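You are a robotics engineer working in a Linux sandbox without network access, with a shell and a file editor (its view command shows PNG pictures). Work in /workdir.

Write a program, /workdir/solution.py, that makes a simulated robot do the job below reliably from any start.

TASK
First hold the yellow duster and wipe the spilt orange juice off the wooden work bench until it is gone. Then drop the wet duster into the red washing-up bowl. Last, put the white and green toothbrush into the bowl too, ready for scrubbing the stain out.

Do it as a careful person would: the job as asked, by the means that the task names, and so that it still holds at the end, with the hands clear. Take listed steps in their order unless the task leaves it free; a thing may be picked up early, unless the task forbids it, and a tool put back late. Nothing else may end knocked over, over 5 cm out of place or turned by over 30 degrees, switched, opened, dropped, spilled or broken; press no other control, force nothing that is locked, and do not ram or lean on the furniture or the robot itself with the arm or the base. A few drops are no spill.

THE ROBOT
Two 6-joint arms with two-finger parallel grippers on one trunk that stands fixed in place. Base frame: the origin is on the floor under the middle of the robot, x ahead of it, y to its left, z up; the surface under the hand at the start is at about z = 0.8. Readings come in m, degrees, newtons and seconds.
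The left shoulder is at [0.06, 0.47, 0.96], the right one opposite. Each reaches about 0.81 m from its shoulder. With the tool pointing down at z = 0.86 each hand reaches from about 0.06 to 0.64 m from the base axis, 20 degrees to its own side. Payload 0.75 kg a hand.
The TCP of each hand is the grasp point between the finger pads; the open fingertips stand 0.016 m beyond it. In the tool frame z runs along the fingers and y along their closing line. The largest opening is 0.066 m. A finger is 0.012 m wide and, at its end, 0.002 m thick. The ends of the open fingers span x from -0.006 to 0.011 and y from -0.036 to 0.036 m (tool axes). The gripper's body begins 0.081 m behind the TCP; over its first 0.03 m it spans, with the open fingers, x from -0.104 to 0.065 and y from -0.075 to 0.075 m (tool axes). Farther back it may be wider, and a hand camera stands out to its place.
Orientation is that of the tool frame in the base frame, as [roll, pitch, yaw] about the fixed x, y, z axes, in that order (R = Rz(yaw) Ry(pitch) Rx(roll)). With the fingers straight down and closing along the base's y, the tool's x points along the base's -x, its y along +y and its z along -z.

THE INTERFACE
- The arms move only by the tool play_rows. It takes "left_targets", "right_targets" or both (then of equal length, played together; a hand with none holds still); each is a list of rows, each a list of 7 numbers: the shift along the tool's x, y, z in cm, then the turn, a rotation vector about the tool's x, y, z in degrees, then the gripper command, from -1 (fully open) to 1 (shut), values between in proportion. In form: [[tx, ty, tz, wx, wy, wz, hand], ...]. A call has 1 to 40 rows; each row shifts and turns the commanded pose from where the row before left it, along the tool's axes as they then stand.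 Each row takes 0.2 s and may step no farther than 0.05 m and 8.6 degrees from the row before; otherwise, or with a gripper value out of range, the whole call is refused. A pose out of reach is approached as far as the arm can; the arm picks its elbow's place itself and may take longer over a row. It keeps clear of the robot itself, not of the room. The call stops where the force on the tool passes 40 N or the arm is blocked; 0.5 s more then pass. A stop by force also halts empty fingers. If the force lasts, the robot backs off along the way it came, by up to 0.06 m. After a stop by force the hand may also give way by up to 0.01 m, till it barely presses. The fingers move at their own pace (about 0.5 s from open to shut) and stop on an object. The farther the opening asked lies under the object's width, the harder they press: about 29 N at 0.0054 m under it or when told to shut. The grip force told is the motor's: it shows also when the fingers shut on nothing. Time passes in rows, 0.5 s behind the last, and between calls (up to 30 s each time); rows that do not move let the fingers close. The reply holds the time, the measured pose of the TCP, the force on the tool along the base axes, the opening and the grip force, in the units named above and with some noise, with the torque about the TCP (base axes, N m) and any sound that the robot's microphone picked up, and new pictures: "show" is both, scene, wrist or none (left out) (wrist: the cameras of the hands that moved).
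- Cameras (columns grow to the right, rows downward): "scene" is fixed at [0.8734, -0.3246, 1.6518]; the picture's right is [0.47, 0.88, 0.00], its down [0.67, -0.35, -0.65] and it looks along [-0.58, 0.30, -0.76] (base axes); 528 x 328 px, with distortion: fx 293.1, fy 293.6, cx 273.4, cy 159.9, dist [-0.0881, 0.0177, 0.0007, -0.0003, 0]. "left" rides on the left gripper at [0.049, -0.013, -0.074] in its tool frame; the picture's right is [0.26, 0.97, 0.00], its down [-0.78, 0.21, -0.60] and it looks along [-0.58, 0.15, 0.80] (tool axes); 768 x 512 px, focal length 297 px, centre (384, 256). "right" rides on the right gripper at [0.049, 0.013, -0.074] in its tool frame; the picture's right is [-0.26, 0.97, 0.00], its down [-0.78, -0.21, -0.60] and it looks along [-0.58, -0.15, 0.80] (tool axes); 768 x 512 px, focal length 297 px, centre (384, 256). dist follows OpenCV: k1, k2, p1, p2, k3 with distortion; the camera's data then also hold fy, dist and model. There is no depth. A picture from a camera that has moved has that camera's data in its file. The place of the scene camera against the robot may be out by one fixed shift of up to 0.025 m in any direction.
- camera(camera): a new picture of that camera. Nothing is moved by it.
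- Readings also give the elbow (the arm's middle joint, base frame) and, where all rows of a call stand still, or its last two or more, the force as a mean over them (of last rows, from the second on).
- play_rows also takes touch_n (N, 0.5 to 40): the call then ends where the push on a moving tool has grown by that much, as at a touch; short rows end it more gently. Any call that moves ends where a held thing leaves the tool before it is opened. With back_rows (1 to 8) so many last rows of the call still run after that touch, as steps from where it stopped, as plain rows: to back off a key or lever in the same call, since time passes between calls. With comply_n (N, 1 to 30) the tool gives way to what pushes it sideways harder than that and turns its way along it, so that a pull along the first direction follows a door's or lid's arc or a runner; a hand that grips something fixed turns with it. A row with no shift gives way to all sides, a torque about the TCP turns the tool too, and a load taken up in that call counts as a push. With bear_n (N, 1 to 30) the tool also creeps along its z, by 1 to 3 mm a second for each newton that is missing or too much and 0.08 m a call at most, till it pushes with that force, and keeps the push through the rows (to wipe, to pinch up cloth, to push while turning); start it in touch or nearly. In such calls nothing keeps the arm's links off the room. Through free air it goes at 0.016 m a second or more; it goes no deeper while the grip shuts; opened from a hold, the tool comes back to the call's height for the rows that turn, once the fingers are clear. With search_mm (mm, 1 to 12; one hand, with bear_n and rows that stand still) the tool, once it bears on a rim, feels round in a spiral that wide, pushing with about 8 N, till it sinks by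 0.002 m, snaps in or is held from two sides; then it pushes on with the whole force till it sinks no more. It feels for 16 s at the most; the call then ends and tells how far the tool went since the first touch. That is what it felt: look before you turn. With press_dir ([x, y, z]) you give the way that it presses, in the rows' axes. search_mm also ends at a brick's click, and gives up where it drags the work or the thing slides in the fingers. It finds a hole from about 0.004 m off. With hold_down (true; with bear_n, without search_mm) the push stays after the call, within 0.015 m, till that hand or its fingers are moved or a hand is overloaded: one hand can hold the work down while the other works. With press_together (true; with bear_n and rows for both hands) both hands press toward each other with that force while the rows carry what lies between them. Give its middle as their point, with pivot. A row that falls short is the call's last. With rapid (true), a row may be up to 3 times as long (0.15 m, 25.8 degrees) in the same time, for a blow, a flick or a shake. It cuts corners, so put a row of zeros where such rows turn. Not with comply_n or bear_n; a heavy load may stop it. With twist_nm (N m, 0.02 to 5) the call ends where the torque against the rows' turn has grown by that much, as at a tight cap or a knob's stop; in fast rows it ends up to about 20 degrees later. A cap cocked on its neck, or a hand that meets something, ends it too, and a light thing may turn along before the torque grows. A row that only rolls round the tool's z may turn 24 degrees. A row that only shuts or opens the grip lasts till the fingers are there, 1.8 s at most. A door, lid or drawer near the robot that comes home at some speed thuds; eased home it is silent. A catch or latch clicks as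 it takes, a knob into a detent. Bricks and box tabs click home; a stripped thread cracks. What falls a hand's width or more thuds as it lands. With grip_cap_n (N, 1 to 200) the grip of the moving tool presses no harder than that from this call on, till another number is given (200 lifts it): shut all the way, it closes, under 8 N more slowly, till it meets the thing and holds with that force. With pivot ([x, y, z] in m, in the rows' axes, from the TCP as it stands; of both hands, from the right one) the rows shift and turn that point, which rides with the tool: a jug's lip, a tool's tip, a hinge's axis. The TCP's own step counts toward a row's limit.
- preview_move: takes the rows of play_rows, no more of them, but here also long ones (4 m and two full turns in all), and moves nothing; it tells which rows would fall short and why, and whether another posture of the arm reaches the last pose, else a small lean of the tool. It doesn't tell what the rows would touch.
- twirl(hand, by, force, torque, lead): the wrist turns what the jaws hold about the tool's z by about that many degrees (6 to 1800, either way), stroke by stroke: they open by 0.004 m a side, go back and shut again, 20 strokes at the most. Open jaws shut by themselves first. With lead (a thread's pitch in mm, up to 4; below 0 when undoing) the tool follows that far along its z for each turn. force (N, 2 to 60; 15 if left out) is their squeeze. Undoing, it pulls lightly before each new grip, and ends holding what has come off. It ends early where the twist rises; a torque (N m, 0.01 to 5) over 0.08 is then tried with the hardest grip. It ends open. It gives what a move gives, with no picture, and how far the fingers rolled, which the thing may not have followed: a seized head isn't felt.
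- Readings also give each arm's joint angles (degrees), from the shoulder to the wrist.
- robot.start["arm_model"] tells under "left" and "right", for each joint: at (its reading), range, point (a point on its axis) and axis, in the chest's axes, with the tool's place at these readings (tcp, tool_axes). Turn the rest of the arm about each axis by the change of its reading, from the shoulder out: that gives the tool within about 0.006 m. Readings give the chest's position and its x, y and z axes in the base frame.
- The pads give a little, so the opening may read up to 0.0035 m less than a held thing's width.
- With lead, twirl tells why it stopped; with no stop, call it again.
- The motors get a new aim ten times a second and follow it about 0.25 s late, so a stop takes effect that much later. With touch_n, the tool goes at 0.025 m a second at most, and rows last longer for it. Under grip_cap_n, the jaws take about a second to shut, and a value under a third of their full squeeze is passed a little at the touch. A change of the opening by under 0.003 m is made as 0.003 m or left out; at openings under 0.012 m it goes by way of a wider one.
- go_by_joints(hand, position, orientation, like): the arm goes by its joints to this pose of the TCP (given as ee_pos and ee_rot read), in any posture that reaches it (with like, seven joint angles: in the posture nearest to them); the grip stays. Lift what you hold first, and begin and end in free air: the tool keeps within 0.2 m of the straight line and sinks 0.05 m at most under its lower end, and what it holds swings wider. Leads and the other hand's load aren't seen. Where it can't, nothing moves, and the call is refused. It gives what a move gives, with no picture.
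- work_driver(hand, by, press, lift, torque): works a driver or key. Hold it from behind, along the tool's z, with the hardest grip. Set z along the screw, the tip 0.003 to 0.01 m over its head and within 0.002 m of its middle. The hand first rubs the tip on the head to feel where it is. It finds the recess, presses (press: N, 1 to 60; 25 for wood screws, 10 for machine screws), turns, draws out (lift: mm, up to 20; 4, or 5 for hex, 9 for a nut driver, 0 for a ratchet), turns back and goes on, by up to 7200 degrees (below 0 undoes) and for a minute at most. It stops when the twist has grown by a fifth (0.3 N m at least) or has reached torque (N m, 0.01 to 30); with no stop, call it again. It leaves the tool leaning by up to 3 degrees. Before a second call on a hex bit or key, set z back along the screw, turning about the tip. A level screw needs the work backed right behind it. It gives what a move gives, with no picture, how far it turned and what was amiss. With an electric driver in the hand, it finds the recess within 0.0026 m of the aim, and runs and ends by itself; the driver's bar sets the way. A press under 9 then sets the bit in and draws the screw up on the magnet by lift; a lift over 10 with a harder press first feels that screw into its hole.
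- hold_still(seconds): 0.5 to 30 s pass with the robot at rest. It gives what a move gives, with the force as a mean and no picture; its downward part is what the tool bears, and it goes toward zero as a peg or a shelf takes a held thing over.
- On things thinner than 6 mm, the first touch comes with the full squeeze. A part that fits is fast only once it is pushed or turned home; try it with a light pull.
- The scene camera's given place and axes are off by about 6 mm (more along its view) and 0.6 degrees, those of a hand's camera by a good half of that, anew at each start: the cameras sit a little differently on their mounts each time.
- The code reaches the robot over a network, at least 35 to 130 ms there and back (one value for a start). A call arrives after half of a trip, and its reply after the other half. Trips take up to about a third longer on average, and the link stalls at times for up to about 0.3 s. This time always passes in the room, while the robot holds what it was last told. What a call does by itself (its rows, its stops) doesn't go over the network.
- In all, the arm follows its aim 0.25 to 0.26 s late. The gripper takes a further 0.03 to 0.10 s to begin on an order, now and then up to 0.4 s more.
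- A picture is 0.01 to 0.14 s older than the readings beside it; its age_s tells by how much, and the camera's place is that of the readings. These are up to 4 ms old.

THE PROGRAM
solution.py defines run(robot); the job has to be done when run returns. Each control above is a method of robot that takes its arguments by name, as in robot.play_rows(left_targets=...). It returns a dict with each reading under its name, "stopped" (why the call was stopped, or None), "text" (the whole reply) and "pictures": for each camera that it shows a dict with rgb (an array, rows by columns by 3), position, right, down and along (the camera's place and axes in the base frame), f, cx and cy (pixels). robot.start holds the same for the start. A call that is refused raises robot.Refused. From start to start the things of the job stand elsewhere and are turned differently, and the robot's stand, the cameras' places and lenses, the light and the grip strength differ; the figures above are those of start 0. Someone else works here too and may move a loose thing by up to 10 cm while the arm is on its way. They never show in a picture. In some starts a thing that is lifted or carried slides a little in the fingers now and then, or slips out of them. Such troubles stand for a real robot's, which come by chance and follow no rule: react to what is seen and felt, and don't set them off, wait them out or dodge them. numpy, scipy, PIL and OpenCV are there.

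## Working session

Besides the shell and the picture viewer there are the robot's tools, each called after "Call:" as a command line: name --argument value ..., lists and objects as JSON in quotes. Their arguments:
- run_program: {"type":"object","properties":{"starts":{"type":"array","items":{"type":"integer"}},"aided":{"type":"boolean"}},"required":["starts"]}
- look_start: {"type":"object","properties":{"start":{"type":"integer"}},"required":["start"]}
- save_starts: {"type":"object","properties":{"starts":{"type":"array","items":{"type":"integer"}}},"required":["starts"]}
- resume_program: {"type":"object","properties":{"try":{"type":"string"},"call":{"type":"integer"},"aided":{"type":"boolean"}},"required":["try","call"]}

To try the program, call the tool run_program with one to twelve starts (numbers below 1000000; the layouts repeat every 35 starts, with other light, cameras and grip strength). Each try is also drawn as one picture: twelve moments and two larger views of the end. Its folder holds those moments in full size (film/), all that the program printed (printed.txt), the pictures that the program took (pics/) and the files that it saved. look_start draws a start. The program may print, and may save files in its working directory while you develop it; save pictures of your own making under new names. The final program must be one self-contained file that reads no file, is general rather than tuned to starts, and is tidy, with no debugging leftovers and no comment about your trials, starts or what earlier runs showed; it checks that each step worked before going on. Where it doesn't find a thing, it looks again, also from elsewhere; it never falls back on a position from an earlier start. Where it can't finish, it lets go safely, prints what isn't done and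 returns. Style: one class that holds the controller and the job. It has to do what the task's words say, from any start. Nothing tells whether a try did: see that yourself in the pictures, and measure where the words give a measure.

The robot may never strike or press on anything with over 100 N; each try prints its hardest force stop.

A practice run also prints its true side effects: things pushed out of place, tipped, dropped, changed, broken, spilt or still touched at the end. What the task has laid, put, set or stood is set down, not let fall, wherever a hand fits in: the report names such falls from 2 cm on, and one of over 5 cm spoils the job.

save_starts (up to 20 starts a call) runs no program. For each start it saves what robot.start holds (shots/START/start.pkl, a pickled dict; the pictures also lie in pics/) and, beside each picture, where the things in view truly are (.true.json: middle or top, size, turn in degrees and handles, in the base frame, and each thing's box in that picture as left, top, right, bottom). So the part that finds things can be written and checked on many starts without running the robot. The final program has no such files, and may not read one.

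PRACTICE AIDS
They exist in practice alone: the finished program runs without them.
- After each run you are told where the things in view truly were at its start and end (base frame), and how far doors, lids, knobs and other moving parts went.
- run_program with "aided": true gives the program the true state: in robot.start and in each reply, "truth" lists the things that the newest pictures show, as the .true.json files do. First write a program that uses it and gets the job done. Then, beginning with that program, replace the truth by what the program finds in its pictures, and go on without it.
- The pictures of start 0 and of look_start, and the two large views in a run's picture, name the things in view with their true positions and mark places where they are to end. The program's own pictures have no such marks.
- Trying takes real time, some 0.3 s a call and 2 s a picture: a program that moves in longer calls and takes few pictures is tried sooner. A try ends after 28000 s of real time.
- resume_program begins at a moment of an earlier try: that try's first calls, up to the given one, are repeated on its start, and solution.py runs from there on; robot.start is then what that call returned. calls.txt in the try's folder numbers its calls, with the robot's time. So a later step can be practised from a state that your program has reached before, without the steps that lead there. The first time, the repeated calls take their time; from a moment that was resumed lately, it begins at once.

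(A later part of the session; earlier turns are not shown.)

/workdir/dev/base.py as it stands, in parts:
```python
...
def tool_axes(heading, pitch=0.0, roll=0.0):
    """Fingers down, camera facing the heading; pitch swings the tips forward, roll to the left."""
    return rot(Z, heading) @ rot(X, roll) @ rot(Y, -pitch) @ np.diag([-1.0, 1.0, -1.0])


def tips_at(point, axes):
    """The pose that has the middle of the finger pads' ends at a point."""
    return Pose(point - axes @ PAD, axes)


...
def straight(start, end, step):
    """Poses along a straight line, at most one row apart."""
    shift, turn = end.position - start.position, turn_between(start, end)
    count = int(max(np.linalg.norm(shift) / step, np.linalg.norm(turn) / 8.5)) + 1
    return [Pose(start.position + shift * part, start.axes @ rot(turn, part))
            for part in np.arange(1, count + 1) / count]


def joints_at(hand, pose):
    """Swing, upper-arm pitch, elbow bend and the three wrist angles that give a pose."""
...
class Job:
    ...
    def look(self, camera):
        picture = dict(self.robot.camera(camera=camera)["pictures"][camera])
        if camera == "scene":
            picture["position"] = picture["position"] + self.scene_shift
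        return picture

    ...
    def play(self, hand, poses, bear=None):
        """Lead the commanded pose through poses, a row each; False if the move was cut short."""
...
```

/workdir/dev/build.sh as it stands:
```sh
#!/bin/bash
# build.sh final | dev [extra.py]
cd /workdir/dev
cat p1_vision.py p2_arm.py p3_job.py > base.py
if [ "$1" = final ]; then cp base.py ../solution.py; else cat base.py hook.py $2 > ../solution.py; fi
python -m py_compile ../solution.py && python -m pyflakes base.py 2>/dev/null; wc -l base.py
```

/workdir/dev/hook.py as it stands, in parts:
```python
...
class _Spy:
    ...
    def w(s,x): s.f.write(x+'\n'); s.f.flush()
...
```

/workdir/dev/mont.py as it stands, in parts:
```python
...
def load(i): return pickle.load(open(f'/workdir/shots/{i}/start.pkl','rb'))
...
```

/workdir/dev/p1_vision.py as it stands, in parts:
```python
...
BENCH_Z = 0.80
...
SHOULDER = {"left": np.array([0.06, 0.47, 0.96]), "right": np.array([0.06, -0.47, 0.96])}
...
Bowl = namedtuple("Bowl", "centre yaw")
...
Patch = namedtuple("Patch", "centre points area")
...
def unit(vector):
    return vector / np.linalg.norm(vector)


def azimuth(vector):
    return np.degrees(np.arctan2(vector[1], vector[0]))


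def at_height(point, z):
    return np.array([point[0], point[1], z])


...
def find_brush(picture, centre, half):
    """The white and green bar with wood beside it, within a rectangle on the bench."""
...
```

```bash
cd /workdir/dev; sed -n 340,670p p3_job.py; cat hook.py dev1.py lg.sh pv.py
```

```text
        self.brush = self.anywhere(find_brush, self.look("scene")) or self.brush
        leanings = self.leanings(hand, patch.centre)
        options = []
        for shorten in (0.0, 0.012, 0.024):
            corners = self.strokes(patch, side, shorten, keep_off)
            corners.insert(0, corners[0] + [-0.05, 0.0, 0.16])
            options += [(price + shorten / 0.008, [tips_at(corner, axes) for corner in corners])
                        for price, axes in leanings]
        plan = cheapest(options, lambda poses: self.cost(hand, poses))
        if plan is None:
            raise Setback("the juice lies out of reach")
        above, landing, *corners = plan
        self.travel(hand, above)
        self.check_duster()
        self.glide(hand, shifted(landing, 0.012 * Z), 0.02)
        self.grip(hand, 0.0, rows=7, bear=3)
        done = 0
        for corner in corners:
            level = Pose(at_height(corner.position, self.aim[hand].position[2]), corner.axes)
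            if not self.play(hand, straight(self.aim[hand], level, 0.015), bear=3) and not self.feels_cloth():
                break
            done += np.linalg.norm((self.pose(hand).position - corner.position)[:2]) < 0.035
        self.glide(hand, shifted(landing, 0.03 * Z))
        self.glide(hand, above)
        self.check_duster()
        if done < len(corners) - 1:
            raise Setback("the strokes fell short")

    def juice_left(self):
        """Look past the hanging duster at the place of the spill; None if it is clean."""
        hand, centre = self.hand, self.spill.centre
        heading = -90 * np.sign(SHOULDER[hand][1])
        for back in (0.19, 0.16, 0.22):
            point = at_height(centre - back * X, 0.99)
            views = [(pitch / 10, Pose(point, tool_axes(heading, pitch))) for pitch in (0, 5, 10, 15, 20)]
            view = cheapest(views, lambda pose: self.cost(hand, [pose]))
            if view is None:
                continue
            self.travel(hand, view)
            for camera in (hand, "scene"):
                picture = self.look(camera)
                rest = find_spill(picture, centre, (0.16, 0.09), 0.00015 if camera == hand else 0.0005)
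                if rest and np.linalg.norm(rest.centre - centre) < 0.08:
                    return rest
                if share(picture, grid(centre, (0.055, 0.055), 0.002), is_wood) > 0.85:
                    return None
        raise Setback("the place of the spill can't be seen")

    def wipe_up_juice(self):
        if not self.spill:
            self.survey()
        if not self.has_duster:
            self.take_duster()
        for side in (1, -1):
            self.wipe(self.spill, side, keep_off=0.035)
        for side in (1, -1, 1):
            rest = self.juice_left()
            if not rest:
                return
            self.wipe(rest, side, keep_off=0.02)
        if self.juice_left():
            raise Setback("juice is left on the bench")

    def release_over_bowl(self):
        hand = self.hand
        self.refit_bowl()
        outward = azimuth(self.bowl.centre - SHOULDER[hand])
        options = [((short / 0.035) ** 2 + (pitch / 70) ** 2 + 8 * (z - 1),
                    tips_at(at_height(self.bowl.centre - short * rot(Z, outward) @ X, z), tool_axes(outward, pitch)))
                   for short, pitch, z in product(np.arange(0, 0.1, 0.01), range(0, 86, 5), np.arange(1.0, 1.15, 0.02))]
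        pose = cheapest(options, lambda pose: self.cost(hand, [pose]))
        if pose is None:
            raise Setback("the bowl lies out of reach")
        self.travel(hand, pose)
        self.grip(hand, 0.0, rows=3)
        self.check_duster()
        self.check_bowl()
        self.has_duster = False
        self.grip(hand, FULL_OPENING, rows=4)

    def duster_is_in_bowl(self):
        """Look for the duster in the bowl; if it hangs over the rim, take it up from there."""
        for picture in self.bowl_views(self.hand):
            inside, on_rim = duster_in_bowl(picture, self.bowl)
            if len(on_rim) > 40:
                spot = on_rim[np.linalg.norm(on_rim - on_rim.mean(0), axis=1).argmin()]
                across = azimuth([np.diff(beyond_wall(self.bowl, [spot, spot + 0.01 * axis]))[0] for axis in (X, Y)])
                self.pinch(on_rim, [(pitch / 20, tips_at(spot + 0.018 * Z, tool_axes(across + turn, pitch)))
                                    for turn, pitch in product((0, 180), range(0, 51, 10))])
                return False
            if inside or self.anywhere(find_duster, picture):
                return inside
        return False

    def drop_duster(self):
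        if self.has_duster:
            self.release_over_bowl()
        if not self.duster_is_in_bowl():
            if not self.has_duster:
                self.take_duster()
            raise Setback("the duster has missed the bowl")

    # the toothbrush

    def plan_grasp(self, brush, offsets, rolls, skews):
        options = [(((pitch - 15) / 20) ** 2 + (roll / 10) ** 2 + (skew / 14) ** 2 + (offset / 0.045) ** 3,
                    (Brush(brush.centre, end * brush.axis), Grasp(offset, pitch, roll, skew)))
                   for end, offset, pitch, roll, skew in product((1, -1), offsets, range(0, 41, 5), rolls, skews)]
        return cheapest(options, lambda option: self.cost(
            self.hand, [drawn_back(grasping(*option), distance) for distance in (0.0, 0.09)]))

    def retrace(self, brush, grasp, leeway, tip=None):
        """Move the toothbrush's known line onto what the hand's camera shows, if that is near enough.

        Also gives where its far end shows, for comparison at the next look.
        """
        picture = self.look(self.hand)
        seen, length = trace_brush(picture, brush, leeway) or (brush, 0.0)
        near, far = (free_end(picture, seen, side * length / 2) for side in (-1, 1))
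        known = (brush.centre - seen.centre) @ seen.axis
        middle = known if near is None else (BRUSH_LENGTH - length) / 2
        centre = seen.centre + middle * seen.axis
        astray = abs(middle - known) > 0.03 or abs(middle) + length / 2 > BRUSH_LENGTH / 2 + 0.055
        if far is not None:
            expected, tolerance = (centre + BRUSH_LENGTH / 2 * seen.axis, 0.055) if tip is None else (tip, 0.03)
            astray |= np.linalg.norm(far - expected) > tolerance
        if astray or length < 0.08 or abs(middle - grasp.offset) > length / 2:
            raise Setback("the toothbrush is no longer where it was seen")
        return Brush(centre, seen.axis), tip if far is None else far

    def pick(self, brush, grasp):
        """Bring the fingers down round the toothbrush by sight, and shut them."""
        hand = self.hand
        self.travel(hand, drawn_back(grasping(brush, grasp), 0.09))
        brush, tip = self.retrace(brush, grasp, 0.03)
        self.opening[hand] = 0.056 if abs(grasp.skew) > 20 else 0.044
        self.glide(hand, drawn_back(grasping(brush, grasp), 0.04))
        brush, tip = self.retrace(brush, grasp, 0.015, tip)
        pose = grasping(brush, grasp)
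        low = shifted(pose, (0.011 + self.opening[hand] / 2 * np.sin(np.radians(abs(grasp.roll)))) * Z)
        self.settle(hand, drawn_back(pose, 0.035), 0.005)
        self.nudge(hand, low.position - self.pose(hand).position, 0.012)
        self.settle(hand, low, 0.003, axes=(1, 1, 0))
        self.touch_down(hand)
        if abs(grasp.skew) < 10 and abs(grasp.roll) <= 10:      # else a finger hides most of it
            self.retrace(brush, grasp, 0.012, tip)
        if abs(grasp.roll) > 5:
            self.grip(hand, 0.026)
            self.touch_down(hand)
        self.grip(hand, 0.0, rows=2)
        if not self.grips_brush(hand):
            raise Setback("the fingers have missed the toothbrush")
        self.grasp[hand] = grasp._replace(skew=0)

    def plan_laying(self, hand, spot, headings, rolls, hover, limit=np.inf):
        """The best pose to lay the held toothbrush level near a spot."""
        grasp = self.grasp.get(hand, Grasp(0.0, 15, 0, 0))
        options = [((roll / 25) ** 2 + (np.linalg.norm(point - spot) / 0.05) ** 2,
                    grasping(Brush(point, rot(Z, heading) @ X), grasp._replace(roll=roll)))
                   for point, heading, roll in product(grid(spot, (0.04, 0.04), 0.02).reshape(-1, 3), headings, rolls)]
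        return cheapest(options, lambda pose: self.cost(
            hand, [drawn_back(pose, distance) for distance in np.linspace(0, hover, 4)], grasp), limit)

    def plan_into_bowl(self, hand, limit=np.inf):
        floor = at_height(self.bowl.centre, BRUSH_Z + BOWL_FLOOR)
        return self.plan_laying(hand, floor, range(0, 360, 20), (-15, 0, 15), 0.17, limit)

    def lay(self, hand, pose):
        """Lower the held thing until it rests, and only then let go of it."""
        self.glide(hand, shifted(pose, 0.016 * Z), 0.015)
        self.touch_down(hand)
        self.grasp.pop(hand, None)
        self.grip(hand, 0.04, rows=2)

    def draw_nearer(self):
        """Slide an awkwardly held toothbrush to the wiped place, pointing away from the shoulder."""
        hand = self.hand
        spot = at_height(self.spill.centre - 0.03 * X, BRUSH_Z)
        outward = azimuth(spot - SHOULDER[hand])
        pose = self.plan_laying(hand, spot, outward + np.array([-15, 0, 15]), [self.grasp[hand].roll], 0.08)
        if pose is None:
            raise Setback("there is no place to slide the toothbrush to")
        self.nudge(hand, 0.025 * Z)
        self.glide(hand, shifted(pose, 0.022 * Z), 0.012)
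        self.lay(hand, pose)
        self.back_off(hand, 0.08)
        self.grip(hand, FULL_OPENING)

    def take_brush(self):
        """Pick the toothbrush off the bench; False if it isn't there."""
        offsets = (0.0,) if self.plan_into_bowl(self.hand, EASY) else (0.03, 0.04)
        for _ in range(3):
            brush = self.locate(find_brush, 0.16)
            if not brush:
                return False
            firm = self.plan_grasp(brush, offsets, range(-10, 11, 5), (-8, 0, 8))
            plan = firm or self.plan_grasp(brush, (0.04, 0.06, 0.07), range(-30, 31, 10), range(-40, 41, 10))
            if plan is None:
                break
            self.pick(*plan)
            if firm:
                self.back_off(self.hand, 0.1)
                return True
            self.draw_nearer()
        raise Setback("the toothbrush lies out of reach")

    def plan_handover(self, giver, taker, catch):
        """Poses for both hands on the level toothbrush, low over the bench beside the bowl."""
        side, held = np.sign(SHOULDER[taker][1]), self.grasp[giver]
        nearest = min(self.duster.centre[0], self.bowl.centre[0] - 0.1)
        options = []
        for ahead, across, z, heading, give, take in product((0.14, 0.1, 0.06, 0.03), (0.0, 0.025, 0.05, 0.075),
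                                                             (1.0, 1.02, 1.04), (0, 15, 30), (60, 70), (50, 60)):
            brush = Brush(np.array([nearest + ahead, self.spill.centre[1] + side * across, z]), rot(Z, side * heading) @ X)
            options.append((10 * (0.14 - ahead) + 15 * across + 15 * (z - 1),
                            (grasping(brush, held._replace(roll=side * give)),
                             grasping(Brush(brush.centre, -brush.axis), catch._replace(roll=side * take)))))
        return cheapest(options, lambda poses: (
            self.cost(giver, [poses[0], drawn_back(poses[0], 0.1)], held)
            + self.cost(taker, [drawn_back(poses[1], -0.015), drawn_back(poses[1], 0.1)])))

    def hand_over(self, giver):
        """Pass the toothbrush to the other hand; the giver lets go only once the taker grips it."""
        taker = OTHER[giver]
        catch = Grasp(0.06 - self.grasp[giver].offset, 15, 0, 0)
        plan = self.plan_handover(giver, taker, catch)
        if plan is None:
            raise Setback("the hands can't meet")
        offer, meeting = plan
        self.travel(giver, offer)
        self.travel(taker, drawn_back(meeting, 0.1))
        for depth in (0.012, 0.028):
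            here = self.pose(giver)
            turn = here.axes @ offer.axes.T
            goal = drawn_back(Pose(here.position + turn @ (meeting.position - offer.position), turn @ meeting.axes), -depth)
            self.glide(taker, drawn_back(goal, 0.055))
            self.settle(taker, drawn_back(goal, 0.055), 0.005)
            self.nudge(taker, goal.position - self.pose(taker).position, 0.012)
            self.settle(taker, goal, 0.005)
            self.grip(taker, 0.0, rows=2)
            if self.grips_brush(taker):
                self.grasp = {taker: catch}
                self.grip(giver, FULL_OPENING, rows=2)
                self.back_off(giver, 0.1)
                self.park(giver)
                return
            self.grip(taker, FULL_OPENING)
        raise Setback("the other hand has missed the toothbrush")

    def brush_is_in_bowl(self, hand):
        return (brush_in_bowl(self.look(hand), self.bowl)
                or any(brush_in_bowl(picture, self.bowl) for picture in self.bowl_views(hand)))

    def put_brush_in_bowl(self):
        self.refit_bowl()
        if not self.grasp and not self.take_brush():
            if self.brush_is_in_bowl(self.hand):
                return
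            raise Setback("the toothbrush is nowhere to be seen")
        if self.hand in self.grasp and not self.plan_into_bowl(self.hand, 2 * EASY):
            self.hand_over(self.hand)
        hand, = self.grasp
        pose = self.plan_into_bowl(hand)
        if pose is None:
            raise Setback("the bowl's floor lies out of reach")
        self.travel(hand, drawn_back(pose, 0.17))
        self.check_bowl()
        self.lay(hand, pose)
        self.back_off(hand, 0.18)
        self.grip(hand, FULL_OPENING)
        if not self.brush_is_in_bowl(hand):
            raise Setback("the toothbrush doesn't show in the bowl")

    # the whole

    def holds(self, hand):
        return hand in self.grasp or (self.has_duster and hand == self.hand)

    def regroup(self):
        """After a setback: open empty hands and get both clear of the bench and of each other."""
        for hand in sorted(SHOULDER, key=self.holds):
            if not self.holds(hand):
                self.grip(hand, FULL_OPENING)
            height = self.pose(hand).position[2]
            apart = np.linalg.norm(self.pose(hand).position - self.pose(OTHER[hand]).position)
            if height < 0.94 or apart < 0.15:
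                self.back_off(hand, max(0.98 - height, 0.08))
            if self.hand == OTHER[hand] and not self.holds(hand):
                self.park(hand)

    def let_go(self):
        """Set down whatever is still held, on the bench or else in the bowl."""
        for hand in filter(self.holds, SHOULDER):
            spot = at_height(self.spill.centre - 0.05 * X, BRUSH_Z)
            pose = self.plan_laying(hand, spot, range(0, 360, 20), (-15, 0, 15), 0.17) or self.plan_into_bowl(hand)
            with suppress(Setback, self.robot.Refused):
                if pose:
                    self.travel(hand, drawn_back(pose, 0.17))
                    self.lay(hand, pose)
            self.grasp.pop(hand, None)
            self.grip(hand, FULL_OPENING)
        self.has_duster = False

    def attempt(self, step):
        for _ in range(self.ATTEMPTS):
            try:
                step()
                return True
            except (Setback, self.robot.Refused) as setback:
                print(f"Setback: {setback}")
            with suppress(Setback, self.robot.Refused):
                self.regroup()
        return False

    def run(self):
        steps = [(self.wipe_up_juice, "wipe up the juice"),
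                 (self.drop_duster, "drop the duster into the bowl"),
                 (self.put_brush_in_bowl, "put the toothbrush into the bowl")]
        while steps and self.attempt(steps[0][0]):
            print(f"Done: {steps.pop(0)[1]}")
        with suppress(Setback, self.robot.Refused):
            self.let_go()
            self.regroup()
        for _, name in steps:
            print(f"NOT done: {name}")


def run(robot):
    Job(robot).run()


# ================= development hook (not part of the final program) =================
import pickle as _pk, time as _time, traceback as _tb, sys as _sys
class _Spy:
    def __init__(s, robot):
        s.r=robot; s.start=robot.start; s.Refused=robot.Refused; s.n=0; s.f=open('log.txt','w'); s.pics=[]; s.tr={}; s.job=None; s.last=robot.start; s.cpu=_time.process_time()
        s.note(robot.start)
    def note(s,o):
        out=''
        for t in o.get('truth') or []:
            if t['name'] in ('yellow duster','old toothbrush','washing up bowl'):
                v=(t['centre'],t.get('yaw'))
                if s.tr.get(t['name'])!=v: out+=f" {t['name'].split()[-1]}={v[0]},{v[1]}"
                s.tr[t['name']]=v
        return out.replace(', ',',')
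    def w(s,x): s.f.write(x+'\n'); s.f.flush()
    def where(s):
        f=_sys._getframe(2); n=[]
        while f:
            if f.f_code.co_name not in('play','look','run','attempt','<genexpr>','<module>','call','<listcomp>') and f.f_globals is globals(): n.append(f.f_code.co_name)
            f=f.f_back
        return '<'.join(n[:3])
    def __getattr__(s,name):
        def call(**k):
            s.n+=1; wh=s.where(); cpu=_time.process_time()-s.cpu
            try: o=getattr(s.r,name)(**k)
            except s.Refused as e:
                s.w(f'{s.n} {wh} {name} REFUSED {e}'); raise
            x=f'{s.n} {wh}'+(f' cpu{cpu:.1f}' if cpu>1.5 else '')
            if name=='camera':
                p=o['pictures'][k['camera']]; x+=' '+k['camera']
                s.pics.append((s.n,wh,k['camera'],{**p,'rgb':cv2.imencode('.jpg',p['rgb'],[1,97])[1]},{h:s.job.pose(h) for h in SHOULDER},dict(s.tr)))
                x+=s.note(o); s.pics[-1][5].update(s.tr)
            else:
                h=k.get('hand') or ('left' if 'left_targets' in k else 'right'); s.last=o
                x+=f" {h[0].upper()}{len(k.get(h+'_targets',[]))}{'b' if 'bear_n' in k else ''} t{o['time']} {np.round(np.array(o[h+'_ee_pos'])*1000).astype(int).tolist()} F{np.round(o[h+'_wrist_force']).astype(int).tolist()} w{o[h+'_width']*1000:.1f} q{np.round(np.array(o[h+'_joint angles'])[[0,1,3,4,5,6]]).astype(int).tolist()}".replace(', ',',')
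                extra=[l for l in o['text'].split('\n') if l and not l.startswith(('left_','right_','time','chest','taken','stops so far','left joints allow','right joints allow'))]
                if o['stopped'] or extra: x+=f" STOP={o['stopped']} {[e for e in extra if e!=o['stopped']]}"
            s.w(x); s.cpu=_time.process_time(); return o
        return call
def _trace(spy,name):
    f=globals()[name]
    def g(*a,**k):
        r=f(*a,**k)
        def fm(v):
            if isinstance(v,Patch): return f'Patch({v.centre[:2].round(3)},{v.area*1e4:.0f}cm2)'
            if isinstance(v,Brush): return f'Brush({v.centre.round(3)},{azimuth(v.axis):.0f})'
            if isinstance(v,Bowl): return f'Bowl({v.centre[:2].round(3)},{v.yaw:.0f})'
            if isinstance(v,Pose): return f'Pose({v.position.round(3)},z{v.axes[:,2].round(2)},h{azimuth(v.axes[:,1])-90:.0f})'
            if isinstance(v,Grasp): return str(tuple(v))
            if isinstance(v,(tuple,list)): return '('+','.join(map(fm,v[:3]))+')'
            if isinstance(v,np.ndarray): return str(v.shape)
            return f'{v:.3g}' if isinstance(v,float) else str(v)
        if _sys._getframe(1).f_code.co_name not in('find_brush',): spy.w(f'      {name} -> {fm(r)}')
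        return r
    globals()[name]=g
    return f
def run(robot):
    spy=_Spy(robot); job=Job(spy); spy.job=job
    old={n:_trace(spy,n) for n in ('find_bowl','find_duster','find_spill','find_brush','trace_brush','cheapest','share','duster_in_bowl','brush_in_bowl')}
    import builtins
    globals()['print']=lambda *a: (builtins.print(f"[{spy.n} t{spy.last['time']}]",*a), spy.w('#### '+' '.join(map(str,a))))
    try:
        _dev(job,spy) if '_dev' in globals() else job.run()
    except Exception: builtins.print(_tb.format_exc())
    finally:
        globals().update(old); _pk.dump([(a,b,c,d,{h:tuple(v) for h,v in e.items()},f) for a,b,c,d,e,f in spy.pics],open('pics.pkl','wb'))

def _dev(job,spy):
    grip0,drop0=Job.grip,Job.drop_duster
    def grip(self,hand,opening,rows=1,bear=None):
        caller=_sys._getframe(1).f_code.co_name
        watch=opening==0 and caller in('pick','hand_over')
        if watch: devpre(self,hand)
        grip0(self,hand,opening,rows,bear)
        if watch: devpost(self,hand)
    def devpre(self,hand): self.look(hand)
    def devpost(self,hand): self.look(hand)
    def devspill(self):
        point=self.spill.centre
        view=cheapest([(p,Pose(point-0.11*a@SIGHT,a)) for p,a in self.leanings(self.hand,point)],lambda q:self.cost(self.hand,[q]))
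        self.travel(self.hand,view); self.look(self.hand)
    def drop_duster(self):
        drop0(self); devspill(self)
    Job.grip,Job.drop_duster=grip,drop_duster
    try: job.run()
    finally: Job.grip,Job.drop_duster=grip0,drop0
#!/bin/bash
# lg.sh RUN from to
awk -v a=$2 -v b=$3 '/^[0-9]+ /{n=$1} n>=a&&n<=b' /workdir/runs/$1*/log.txt | sed 's/<wipe_up_juice//;s/<put_brush_in_bowl//;s/<drop_duster//;s/^ *//;s/  */ /g' | grep -v "${4:-^find_bowl}" | cut -c1-${5:-170}
import pickle,glob,sys,cv2,numpy as np
from mont import montage
def pics(run):
    d=sorted(glob.glob(f'/workdir/runs/{run}*'))[0]; out={}
    for n,wh,cam,p,poses,tr in pickle.load(open(d+'/pics.pkl','rb')):
        p=dict(p); p['rgb']=cv2.imdecode(p['rgb'],1); out[n]=(wh,cam,p,poses,tr)
    return out
if __name__=='__main__':
    cols=int(sys.argv[1]); W=int(sys.argv[2]); ims=[]
    for a in sys.argv[3:]:
        run,sel=a.split(':'); P=pics(run)
        for s in sel.split(','):
            for n in ([int(s)] if s.isdigit() else [n for n in P if P[n][0].startswith(s)]):
                im=P[n][2]['rgb'][:,:,::-1]; im=cv2.resize(im,(W,int(W*im.shape[0]/im.shape[1])),interpolation=cv2.INTER_AREA if im.shape[1]>W else cv2.INTER_CUBIC)
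                cv2.putText(im,f'{run}:{n}',(5,16),0,0.5,(0,255,0),1); ims.append(im)
    cv2.imwrite('/workdir/dev/s.png',montage(ims,cols))
```

```bash
cd /workdir; dev/build.sh dev dev1.py; ls runs | tail -30
```

```text
1138 base.py
003_start0
004_start0
004_start7
005_start7
006_start9
007_start13
007_start19
007_start22
007_start25
007_start26
007_start6
008_start38
008_start40
008_start50
008_start52
008_start55
008_start59
009_start35
009_start42
009_start45
009_start49
010_start0
011_start38
011_start45
011_start60
011_start77
```

Call:
run_program --starts '[60,38,81,98,101,102]'

```text
start 60: the program ran to its end; ended at 160 s after 102 calls; force stops 0; side effects: none; picture: runs/012_start60/film.png
truly, at the start (base frame, m): yellow duster middle [0.291, 0.507, 0.814], its own corners [[0.394, 0.539, 0.802], [0.368, 0.47, 0.81], [0.176, 0.441, 0.788], [0.276, 0.603, 0.801]], 32% lying open; washing up bowl middle [0.42, 0.77, 0.875], turned -90.0 degrees; old toothbrush middle [0.634, 0.498, 0.808], turned -75.0 degrees
truly, at the end (base frame, m): yellow duster middle [0.421, 0.776, 0.822], its own corners [[0.49, 0.765, 0.83], [0.446, 0.733, 0.805], [0.338, 0.729, 0.805], [0.391, 0.865, 0.813]], 21% lying open; washing up bowl middle [0.42, 0.77, 0.875], turned -90.0 degrees; old toothbrush middle [0.398, 0.771, 0.851], turned -61.0 degrees; clothes peg middle [0.41, 1.002, 0.805], turned -75.0 degrees; clothes peg middle [0.34, 1.006, 0.805], turned -103.0 degrees; clothes peg middle [0.27, 1.01, 0.805], turned -111.0 degrees
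truly, parts that move: left bench drawer slides from 0 (shut) to 320 (open) mm: 0 at the start, 0 to 0 on the way, 0 at the end; middle bench drawer slides from 0 (shut) to 320 (open) mm: 0 at the start, 0 to 0 on the way, 0 at the end
[56 t97.6] Done: wipe up the juice
[65 t116.0] Done: drop the duster into the bowl
[99 t156.5] Done: put the toothbrush into the bowl

start 38: the program ran to its end; ended at 167 s after 112 calls; force stops 0; side effects: none; picture: runs/012_start38/film.png
truly, at the start (base frame, m): yellow duster middle [0.391, -0.093, 0.814], its own corners [[0.494, -0.061, 0.802], [0.468, -0.13, 0.81], [0.276, -0.159, 0.788], [0.376, 0.003, 0.801]], 32% lying open; washing up bowl middle [0.548, 0.175, 0.875], turned -179.0 degrees; old toothbrush middle [0.699, -0.198, 0.808], turned -1.0 degrees; clothes peg middle [0.37, 0.41, 0.805], turned -111.0 degrees
truly, at the end (base frame, m): yellow duster middle [0.545, 0.134, 0.824], its own corners [[0.638, 0.147, 0.834], [0.553, 0.113, 0.805], [0.524, 0.108, 0.805], [0.496, 0.217, 0.805]], 22% lying open; washing up bowl middle [0.548, 0.175, 0.875], turned -179.0 degrees; old toothbrush middle [0.562, 0.184, 0.851], turned 180.0 degrees
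truly, parts that move: left bench drawer slides from 0 (shut) to 320 (open) mm: 0 at the start, 0 to 0 on the way, 0 at the end; middle bench drawer slides from 0 (shut) to 320 (open) mm: 0 at the start, 0 to 0 on the way, 0 at the end
[56 t88.4] Done: wipe up the juice
[65 t101.6] Done: drop the duster into the bowl
[109 t162.3] Done: put the toothbrush into the bowl

start 81: the program ran to its end; ended at 170 s after 118 calls; force stops 0; side effects: none; picture: runs/012_start81/film.png
truly, at the start (base frame, m): yellow duster middle [0.341, -0.143, 0.814], its own corners [[0.444, -0.111, 0.802], [0.418, -0.18, 0.81], [0.226, -0.209, 0.788], [0.326, -0.047, 0.801]], 32% lying open; washing up bowl middle [0.47, 0.12, 0.875], turned -90.0 degrees; old toothbrush middle [0.696, -0.232, 0.808], turned 124.0 degrees; clothes peg middle [0.32, 0.36, 0.805], turned -111.0 degrees; clothes peg middle [0.39, 0.356, 0.805], turned -103.0 degrees; clothes peg middle [0.46, 0.352, 0.805], turned -75.0 degrees
truly, at the end (base frame, m): yellow duster middle [0.463, 0.137, 0.831], its own corners [[0.492, 0.073, 0.825], [0.444, 0.171, 0.807], [0.397, 0.056, 0.808], [0.459, 0.223, 0.806]], 22% lying open; washing up bowl middle [0.47, 0.12, 0.875], turned -90.0 degrees; old toothbrush middle [0.786, -0.209, 0.808], turned 119.0 degrees; clothes peg middle [0.32, 0.36, 0.805], turned -111.0 degrees; clothes peg middle [0.39, 0.356, 0.805], turned -103.0 degrees; clothes peg middle [0.46, 0.352, 0.805], turned -75.0 degrees
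[54 t93.3] Done: wipe up the juice
[63 t110.9] Done: drop the duster into the bowl
[71 t119.4] Setback: the toothbrush is no longer where it was seen
[79 t129.7] Setback: the toothbrush lies out of reach
[87 t137.4] Setback: the toothbrush lies out of reach
[95 t145.3] Setback: the toothbrush lies out of reach
[103 t153.7] Setback: the toothbrush lies out of reach
[111 t161.8] Setback: the toothbrush lies out of reach
[118 t169.7] NOT done: put the toothbrush into the bowl

start 98: the program ran to its end; ended at 165 s after 110 calls; force stops 0; side effects: none; picture: runs/012_start98/film.png
truly, at the start (base frame, m): yellow duster middle [0.291, -0.093, 0.814], its own corners [[0.394, -0.061, 0.802], [0.368, -0.13, 0.81], [0.176, -0.159, 0.788], [0.276, 0.003, 0.801]], 32% lying open; washing up bowl middle [0.426, 0.182, 0.875], turned -1.0 degrees; old toothbrush middle [0.646, -0.181, 0.808], turned -80.0 degrees; clothes peg middle [0.27, 0.41, 0.805], turned -111.0 degrees
truly, at the end (base frame, m): yellow duster middle [0.41, 0.203, 0.827], its own corners [[0.464, 0.158, 0.818], [0.437, 0.175, 0.819], [0.332, 0.178, 0.805], [0.376, 0.288, 0.812]], 25% lying open; washing up bowl middle [0.426, 0.182, 0.875], turned -1.0 degrees; old toothbrush middle [0.43, 0.147, 0.85], turned -37.0 degrees; clothes peg middle [0.27, 0.41, 0.805], turned -111.0 degrees; clothes peg middle [0.41, 0.402, 0.805], turned -75.0 degrees
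truly, parts that move: left bench drawer slides from 0 (shut) to 320 (open) mm: 0 at the start, 0 to 0 on the way, 0 at the end; middle bench drawer slides from 0 (shut) to 320 (open) mm: 0 at the start, 0 to 0 on the way, 0 at the end
[54 t86.5] Done: wipe up the juice
[63 t100.3] Done: drop the duster into the bowl
[107 t161.3] Done: put the toothbrush into the bowl

start 101: the program ran to its end; ended at 149 s after 98 calls; force stops 0; side effects: none; picture: runs/012_start101/film.png
truly, at the start (base frame, m): yellow duster middle [0.291, -0.193, 0.814], its own corners [[0.394, -0.161, 0.802], [0.368, -0.23, 0.81], [0.176, -0.259, 0.788], [0.276, -0.097, 0.801]], 32% lying open; washing up bowl middle [0.42, 0.07, 0.875], turned -90.0 degrees; old toothbrush middle [0.658, -0.225, 0.808], turned -105.0 degrees; clothes peg middle [0.27, 0.31, 0.805], turned -111.0 degrees; clothes peg middle [0.34, 0.306, 0.805], turned -103.0 degrees; clothes peg middle [0.41, 0.302, 0.805], turned -75.0 degrees
truly, at the end (base frame, m): yellow duster middle [0.424, 0.086, 0.822], its own corners [[0.466, 0.054, 0.832], [0.434, 0.058, 0.805], [0.391, 0.009, 0.805], [0.399, 0.136, 0.806]], 22% lying open; washing up bowl middle [0.42, 0.07, 0.875], turned -90.0 degrees; old toothbrush middle [0.432, 0.09, 0.851], turned -119.0 degrees; clothes peg middle [0.27, 0.31, 0.805], turned -111.0 degrees; clothes peg middle [0.34, 0.306, 0.805], turned -103.0 degrees; clothes peg middle [0.41, 0.302, 0.805], turned -75.0 degrees
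truly, parts that move: middle bench drawer slides from 0 (shut) to 320 (open) mm: 0 at the start, 0 to 0 on the way, 0 at the end
[54 t94.7] Done: wipe up the juice
[63 t109.8] Done: drop the duster into the bowl
[95 t146.6] Done: put the toothbrush into the bowl

start 102: the program ran to its end; ended at 171 s after 109 calls; force stops 0; side effects: none; picture: runs/012_start102/film.png
truly, at the start (base frame, m): yellow duster middle [0.341, -0.143, 0.814], its own corners [[0.444, -0.111, 0.802], [0.418, -0.18, 0.81], [0.226, -0.209, 0.788], [0.326, -0.047, 0.801]], 32% lying open; washing up bowl middle [0.511, 0.107, 0.875], turned -179.0 degrees; old toothbrush middle [0.661, -0.231, 0.808], turned -97.0 degrees; clothes peg middle [0.32, 0.36, 0.805], turned -111.0 degrees; clothes peg middle [0.39, 0.356, 0.805], turned -103.0 degrees
truly, at the end (base frame, m): yellow duster middle [0.485, 0.096, 0.824], its own corners [[0.51, 0.082, 0.805], [0.475, 0.093, 0.813], [0.443, -0.006, 0.805], [0.469, 0.171, 0.805]], 23% lying open; washing up bowl middle [0.511, 0.107, 0.875], turned -179.0 degrees; old toothbrush middle [0.466, 0.086, 0.853], turned -4.0 degrees
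truly, parts that move: left bench drawer slides from 0 (shut) to 320 (open) mm: 0 at the start, 0 to 0 on the way, 0 at the end; middle bench drawer slides from 0 (shut) to 320 (open) mm: 0 at the start, 0 to 0 on the way, 0 at the end
[56 t91.6] Done: wipe up the juice
[65 t109.0] Done: drop the duster into the bowl
[106 t165.6] Done: put the toothbrush into the bowl
```

```bash
cd /workdir/dev; python pv.py 3 520 012_start60:devspill 012_start38:devspill 012_start81:devspill 012_start98:devspill 012_start101:devspill 012_start102:devspill; ./lg.sh 012_start81 62 82; python - <<'E'
import pickle
s=pickle.load(open('/workdir/shots/0/start.pkl','rb'))
for j in s['arm_model']['right']['joints'] if isinstance(s['arm_model']['right'],dict) and 'joints' in s['arm_model']['right'] else [s['arm_model']['right']]: print(j)
E
```

```text
62 travel<devspill R9 t110.9 [516,-172,892] F[0,1,5] w66.0 q[33,34,74,1,60,0]
63 devspill<_dev right
#### Done: drop the duster into the bowl
64 refit_bowl<_dev scene
cheapest -> None
65 overviews<locate<take_brush scene
find_brush -> Brush([ 0.696 -0.231 0.806],120)
cheapest -> Pose([ 0.604 -0.266 0.932],z[ 0.29 0.11 -0.95],h21)
66 travel<view<sightings R3 t113.8 [600,-261,923] F[-22,-8,-2] w66.0 q[21,36,65,1,61,0]
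67 view<sightings<confirm right
find_brush -> Brush([ 0.698 -0.233 0.806],123)
cheapest -> None
cheapest -> (Brush([ 0.698 -0.233 0.806],-57),(0.04, 30, 20, 20))
68 travel<pick<take_brush R15 t118.2 [621,-193,886] F[4,2,6] w66.0 q[33,42,66,-30,47,92]
69 retrace<pick<take_brush right
trace_brush -> (Brush([ 0.7 -0.237 0.806],-57),0.183)
share -> 1
share -> 0
70 glide<pick<take_brush R2 t119.4 [645,-196,841] F[-20,-11,2] w43.9 q[31,50,59,-29,45,90]
71 retrace<pick<take_brush right
trace_brush -> (Brush([ 0.77 -0.296 0.806],-36),0.04)
share -> 1
share -> 0
#### Setback: the toothbrush is no longer where it was seen
72 grip<grip<regroup L1 t120.3 [298,470,1108] F[0,0,0] w66.0 q[-1,-28,108,1,90,-1]
73 travel<park<regroup L2 t121.4 [298,470,1108] F[0,1,1] w66.0 q[-1,-28,108,1,90,-1]
74 grip<grip<regroup R1 t122.8 [647,-195,842] F[8,5,1] w66.0 q[31,51,59,-29,45,90]
75 glide<back_off<regroup R5 t124.4 [570,-189,935] F[17,11,-2] w66.0 q[36,32,75,-29,51,92]
76 refit_bowl<_dev scene
cheapest -> None
77 overviews<locate<take_brush scene
find_brush -> Brush([ 0.774 -0.2 0.806],117)
cheapest -> Pose([ 0.66 -0.243 0.909],z[ 0.47 0.18 -0.87],h21)
78 travel<view<sightings R15 t129.7 [656,-238,898] F[-22,-8,0] w66.0 q[21,43,59,1,48,0]
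79 view<sightings<confirm right
find_brush -> Brush([ 0.782 -0.211 0.806],122)
cheapest -> None
cheapest -> None
#### Setback: the toothbrush lies out of reach
80 grip<grip<regroup L1 t131.4 [298,470,1108] F[0,1,-1] w66.0 q[-1,-28,108,1,90,-1]
81 travel<park<regroup L2 t132.5 [298,470,1108] F[1,0,0] w66.0 q[-1,-28,108,1,90,-1]
82 grip<grip<regroup R1 t133.3 [657,-238,899] F[-14,-5,2] w66.0 q[21,43,59,1,48,0]
{'at': [59.58, 8.68, 0.0, 64.02, -0.07, 107.88, 59.53], 'range': [[-175.0, 175.0], [-104.0, 70.0], [0.0, 0.0], [2.0, 178.0], [-175.0, 175.0], [-105.0, 126.0], [-175.0, 175.0]], 'point': [[0.06, -0.47, -0.0481], [0.06, -0.47, 0.0], [0.06, -0.47, 0.0], [0.1127, -0.3802, 0.2876], [0.2094, -0.2155, 0.347], [0.2578, -0.1332, 0.3768], [0.2573, -0.1342, 0.272]], 'axis': [[0.0, 0.0, 1.0], [-0.8623, 0.5063, 0.0], [0.0, 0.0, 0.0], [-0.8623, 0.5063, 0.0], [0.4834, 0.8233, 0.2974], [-0.8622, 0.5066, -0.0012], [-0.0042, -0.0094, -0.9999]], 'slides': [False, False, False, False, False, False, False], 'tcp': [0.257, -0.135, 0.177], 'tool_axes': [[-1.0, 0.0004, 0.0034], [0.0003, 1.0, -0.0094], [-0.0034, -0.0094, -1.0]]}
```

View /workdir/dev/s.png

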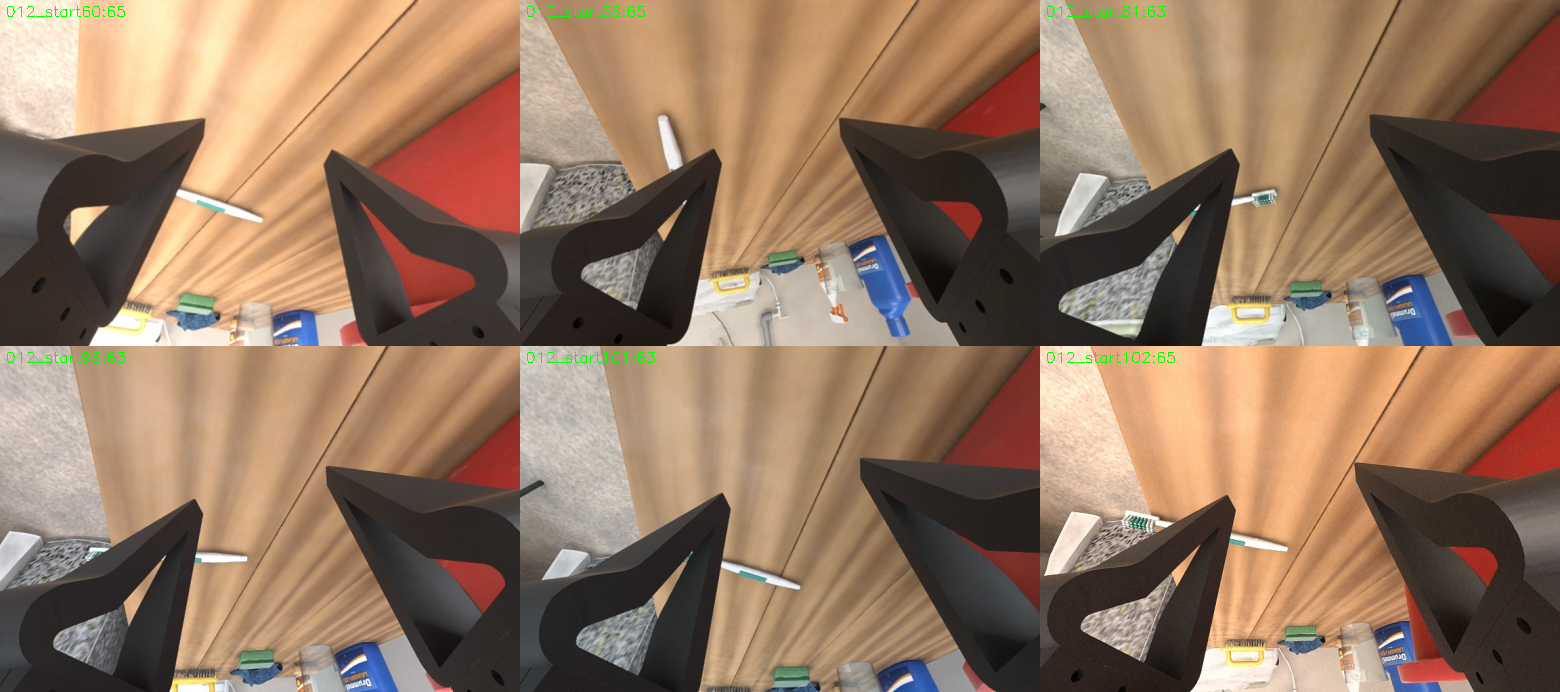

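View /workdir/runs/012_start81/film.png

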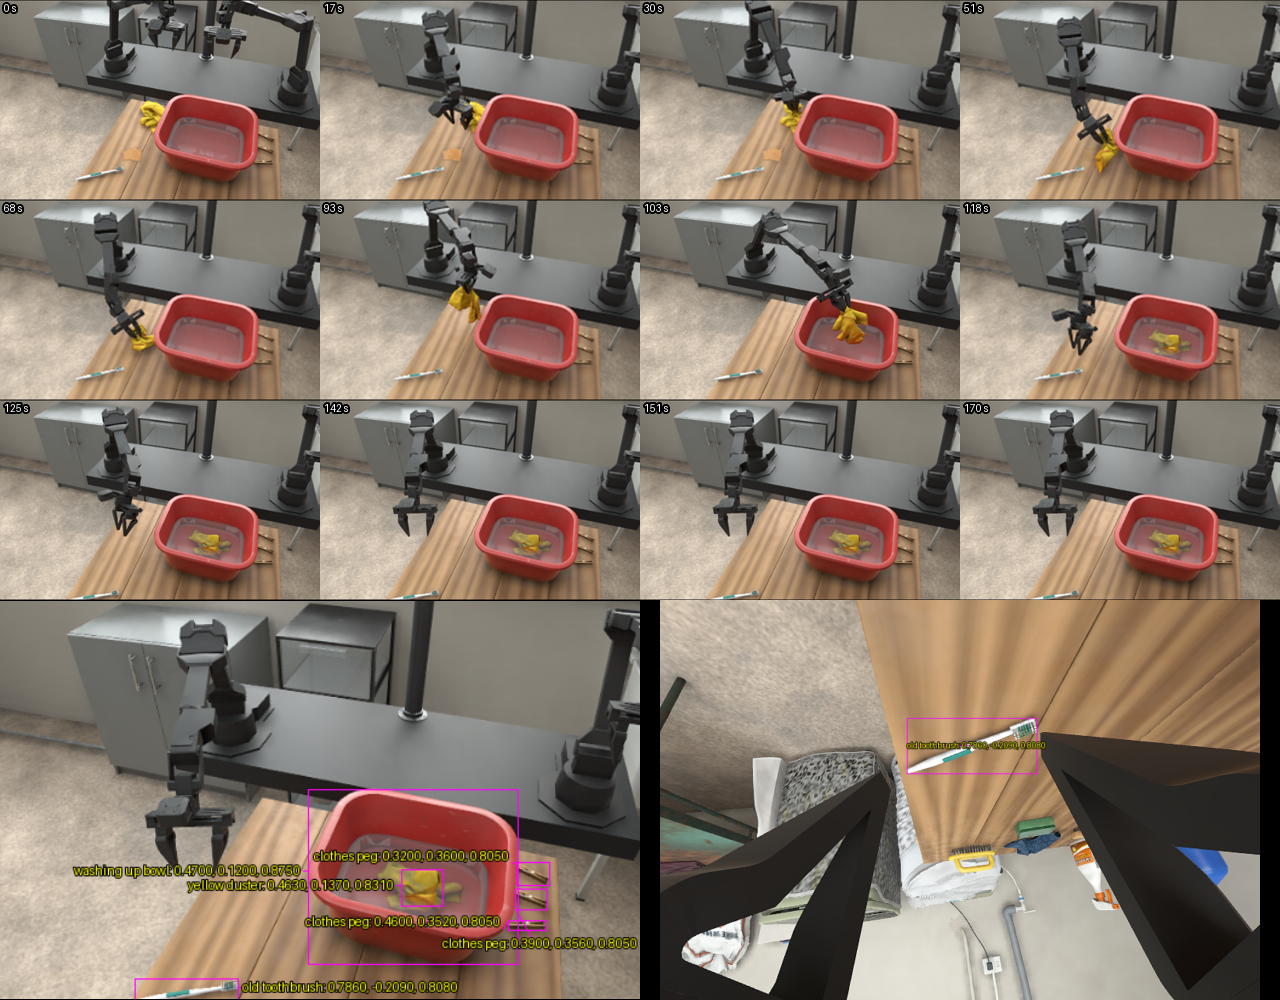

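```bash
cd /workdir; sed -n 74,82p runs/012_start81/calls.txt | cut -c1-150; cat dev/dev3.py | head -40; cat > dev/dev4.py <<'E'

def _dev(job,spy):
    job.hand='right'; job.bowl=Bowl(np.array([0.47,0.12,0.8]),90.0)
    job.spill=Patch(np.array([0.55,-0.17,0.8]),None,0.003); job.duster=Patch(np.array([0.34,-0.14,0.82]),None,0.01)
    hand='right'
    brush=find_brush(job.look(hand),np.array([0.78,-0.21,0.8]),(0.19,0.17))
    pts=[brush.centre+a*brush.axis for a in np.linspace(-0.07,0.07,15)]
    p=min(pts,key=lambda p:np.linalg.norm(p-SHOULDER[hand]))
    out=unit(at_height(p-SHOULDER[hand],0)); print(p,np.linalg.norm((p-SHOULDER[hand])[:2]))
    axes=tool_axes(azimuth(out),50)
    job.opening[hand]=0.0
    for back in (0.06,0.04,0.03,0.02,0.01,0.0,-0.005):
        pose=tips_at(at_height(p-back*out,BENCH_Z+0.04),axes)
        spy.w(f'goal {pose.position.round(3)} {joints_at(hand,pose).round()}')
        job.play(hand,straight(job.aim[hand],pose,0.02))
        if back in (0.06,0.02,0.0,-0.005): job.look(hand)
    job.look('scene')
E
dev/build.sh dev dev4.py
```

```text
74 122.8 s play_rows
75 124.4 s play_rows
76 124.6 s camera
77 125.1 s camera
78 129.7 s play_rows
79 129.8 s camera
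80 131.4 s play_rows
81 132.5 s play_rows
82 133.3 s play_rows

def _dev(job,spy):
    def P(rows):
        o=spy.play_rows(right_targets=rows); print(o['right_ee_pos'],o['right_ee_rot'],o['stopped'],[l for l in o['text'].split('\n') if 'reach' in l or 'command' in l])
    P([[0,0,-4,0,0,0,-1]]*8)
    P([[0,0,0,0,0,0,-1]]*2)
    P([[0,0,4,0,0,0,-1]]*2)
    P([[0,0,4,0,0,0,-1]]*2)
1138 base.py
```

Call:
resume_program --try "012_start81" --call 78

```text
start 81: the program ran to its end; ended at 138 s after 13 calls; force stops 0; side effects: none; picture: runs/013_start81/film.png
truly, at the start (base frame, m): yellow duster middle [0.341, -0.143, 0.814], its own corners [[0.444, -0.111, 0.802], [0.418, -0.18, 0.81], [0.226, -0.209, 0.788], [0.326, -0.047, 0.801]], 32% lying open; washing up bowl middle [0.47, 0.12, 0.875], turned -90.0 degrees; old toothbrush middle [0.696, -0.232, 0.808], turned 124.0 degrees; clothes peg middle [0.32, 0.36, 0.805], turned -111.0 degrees; clothes peg middle [0.39, 0.356, 0.805], turned -103.0 degrees; clothes peg middle [0.46, 0.352, 0.805], turned -75.0 degrees
truly, at the end (base frame, m): yellow duster middle [0.463, 0.137, 0.831], its own corners [[0.492, 0.073, 0.825], [0.444, 0.171, 0.807], [0.397, 0.056, 0.808], [0.459, 0.223, 0.806]], 22% lying open; washing up bowl middle [0.47, 0.12, 0.875], turned -90.0 degrees; old toothbrush middle [0.786, -0.209, 0.808], turned 119.0 degrees; clothes peg middle [0.32, 0.36, 0.805], turned -111.0 degrees; clothes peg middle [0.39, 0.356, 0.805], turned -103.0 degrees; clothes peg middle [0.46, 0.352, 0.805], turned -75.0 degrees; sponge middle [1.14, 0.025, 0.816]
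[1 t129.7] [ 0.74463143 -0.15197048  0.806     ] 0.7548926859098948
```

```bash
cd /workdir/dev; cat ../runs/013_start81/log.txt | cut -c1-200; python pv.py 3 620 013:1,3,7,10,12,13
```

```text
1 _dev right
      find_brush -> Brush([ 0.782 -0.211  0.806],122)
#### [ 0.74463143 -0.15197048  0.806     ] 0.7548926859098948
goal [ 0.684 -0.18   0.849] [25. 61. 56.  0. 14. -0.]
2 _dev R5 t131.7 [690,-183,855] F[5,1,5] w0.0 q[24,49,66,2,14,-2]
3 _dev right
goal [ 0.702 -0.172  0.849] [25. 65. 47. -0. 18. -0.]
4 _dev R2 t132.9 [706,-175,851] F[-23,-10,3] w0.0 q[24,54,58,1,18,-1]
goal [ 0.712 -0.167  0.849] [25. 67. 42.  0. 21.  0.]
5 _dev R1 t133.7 [715,-171,851] F[-24,-11,3] w0.0 q[24,56,53,1,20,-1]
goal [ 0.721 -0.163  0.849] [25. 70. 36.  0. 23. -0.]
6 _dev R1 t134.5 [725,-166,851] F[-27,-12,3] w0.0 q[24,60,46,1,24,-1]
7 _dev right
goal [ 0.73  -0.159  0.849] [25. 74. 30.  0. 27. -0.]
8 _dev R1 t135.5 [734,-162,851] F[-29,-14,2] w0.0 q[24,63,40,1,27,-1]
goal [ 0.739 -0.155  0.849] [25. 78. 21.  0. 31. -0.]
9 _dev R1 t136.3 [744,-157,850] F[-30,-14,3] w0.0 q[24,68,30,1,32,-1]
10 _dev right
goal [ 0.743 -0.153  0.849] [25. 81. 15.  0. 34. -0.]
11 _dev R1 t137.3 [747,-156,850] F[-30,-14,2] w0.0 q[24,70,25,1,34,-1]
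12 _dev right
13 _dev scene
```

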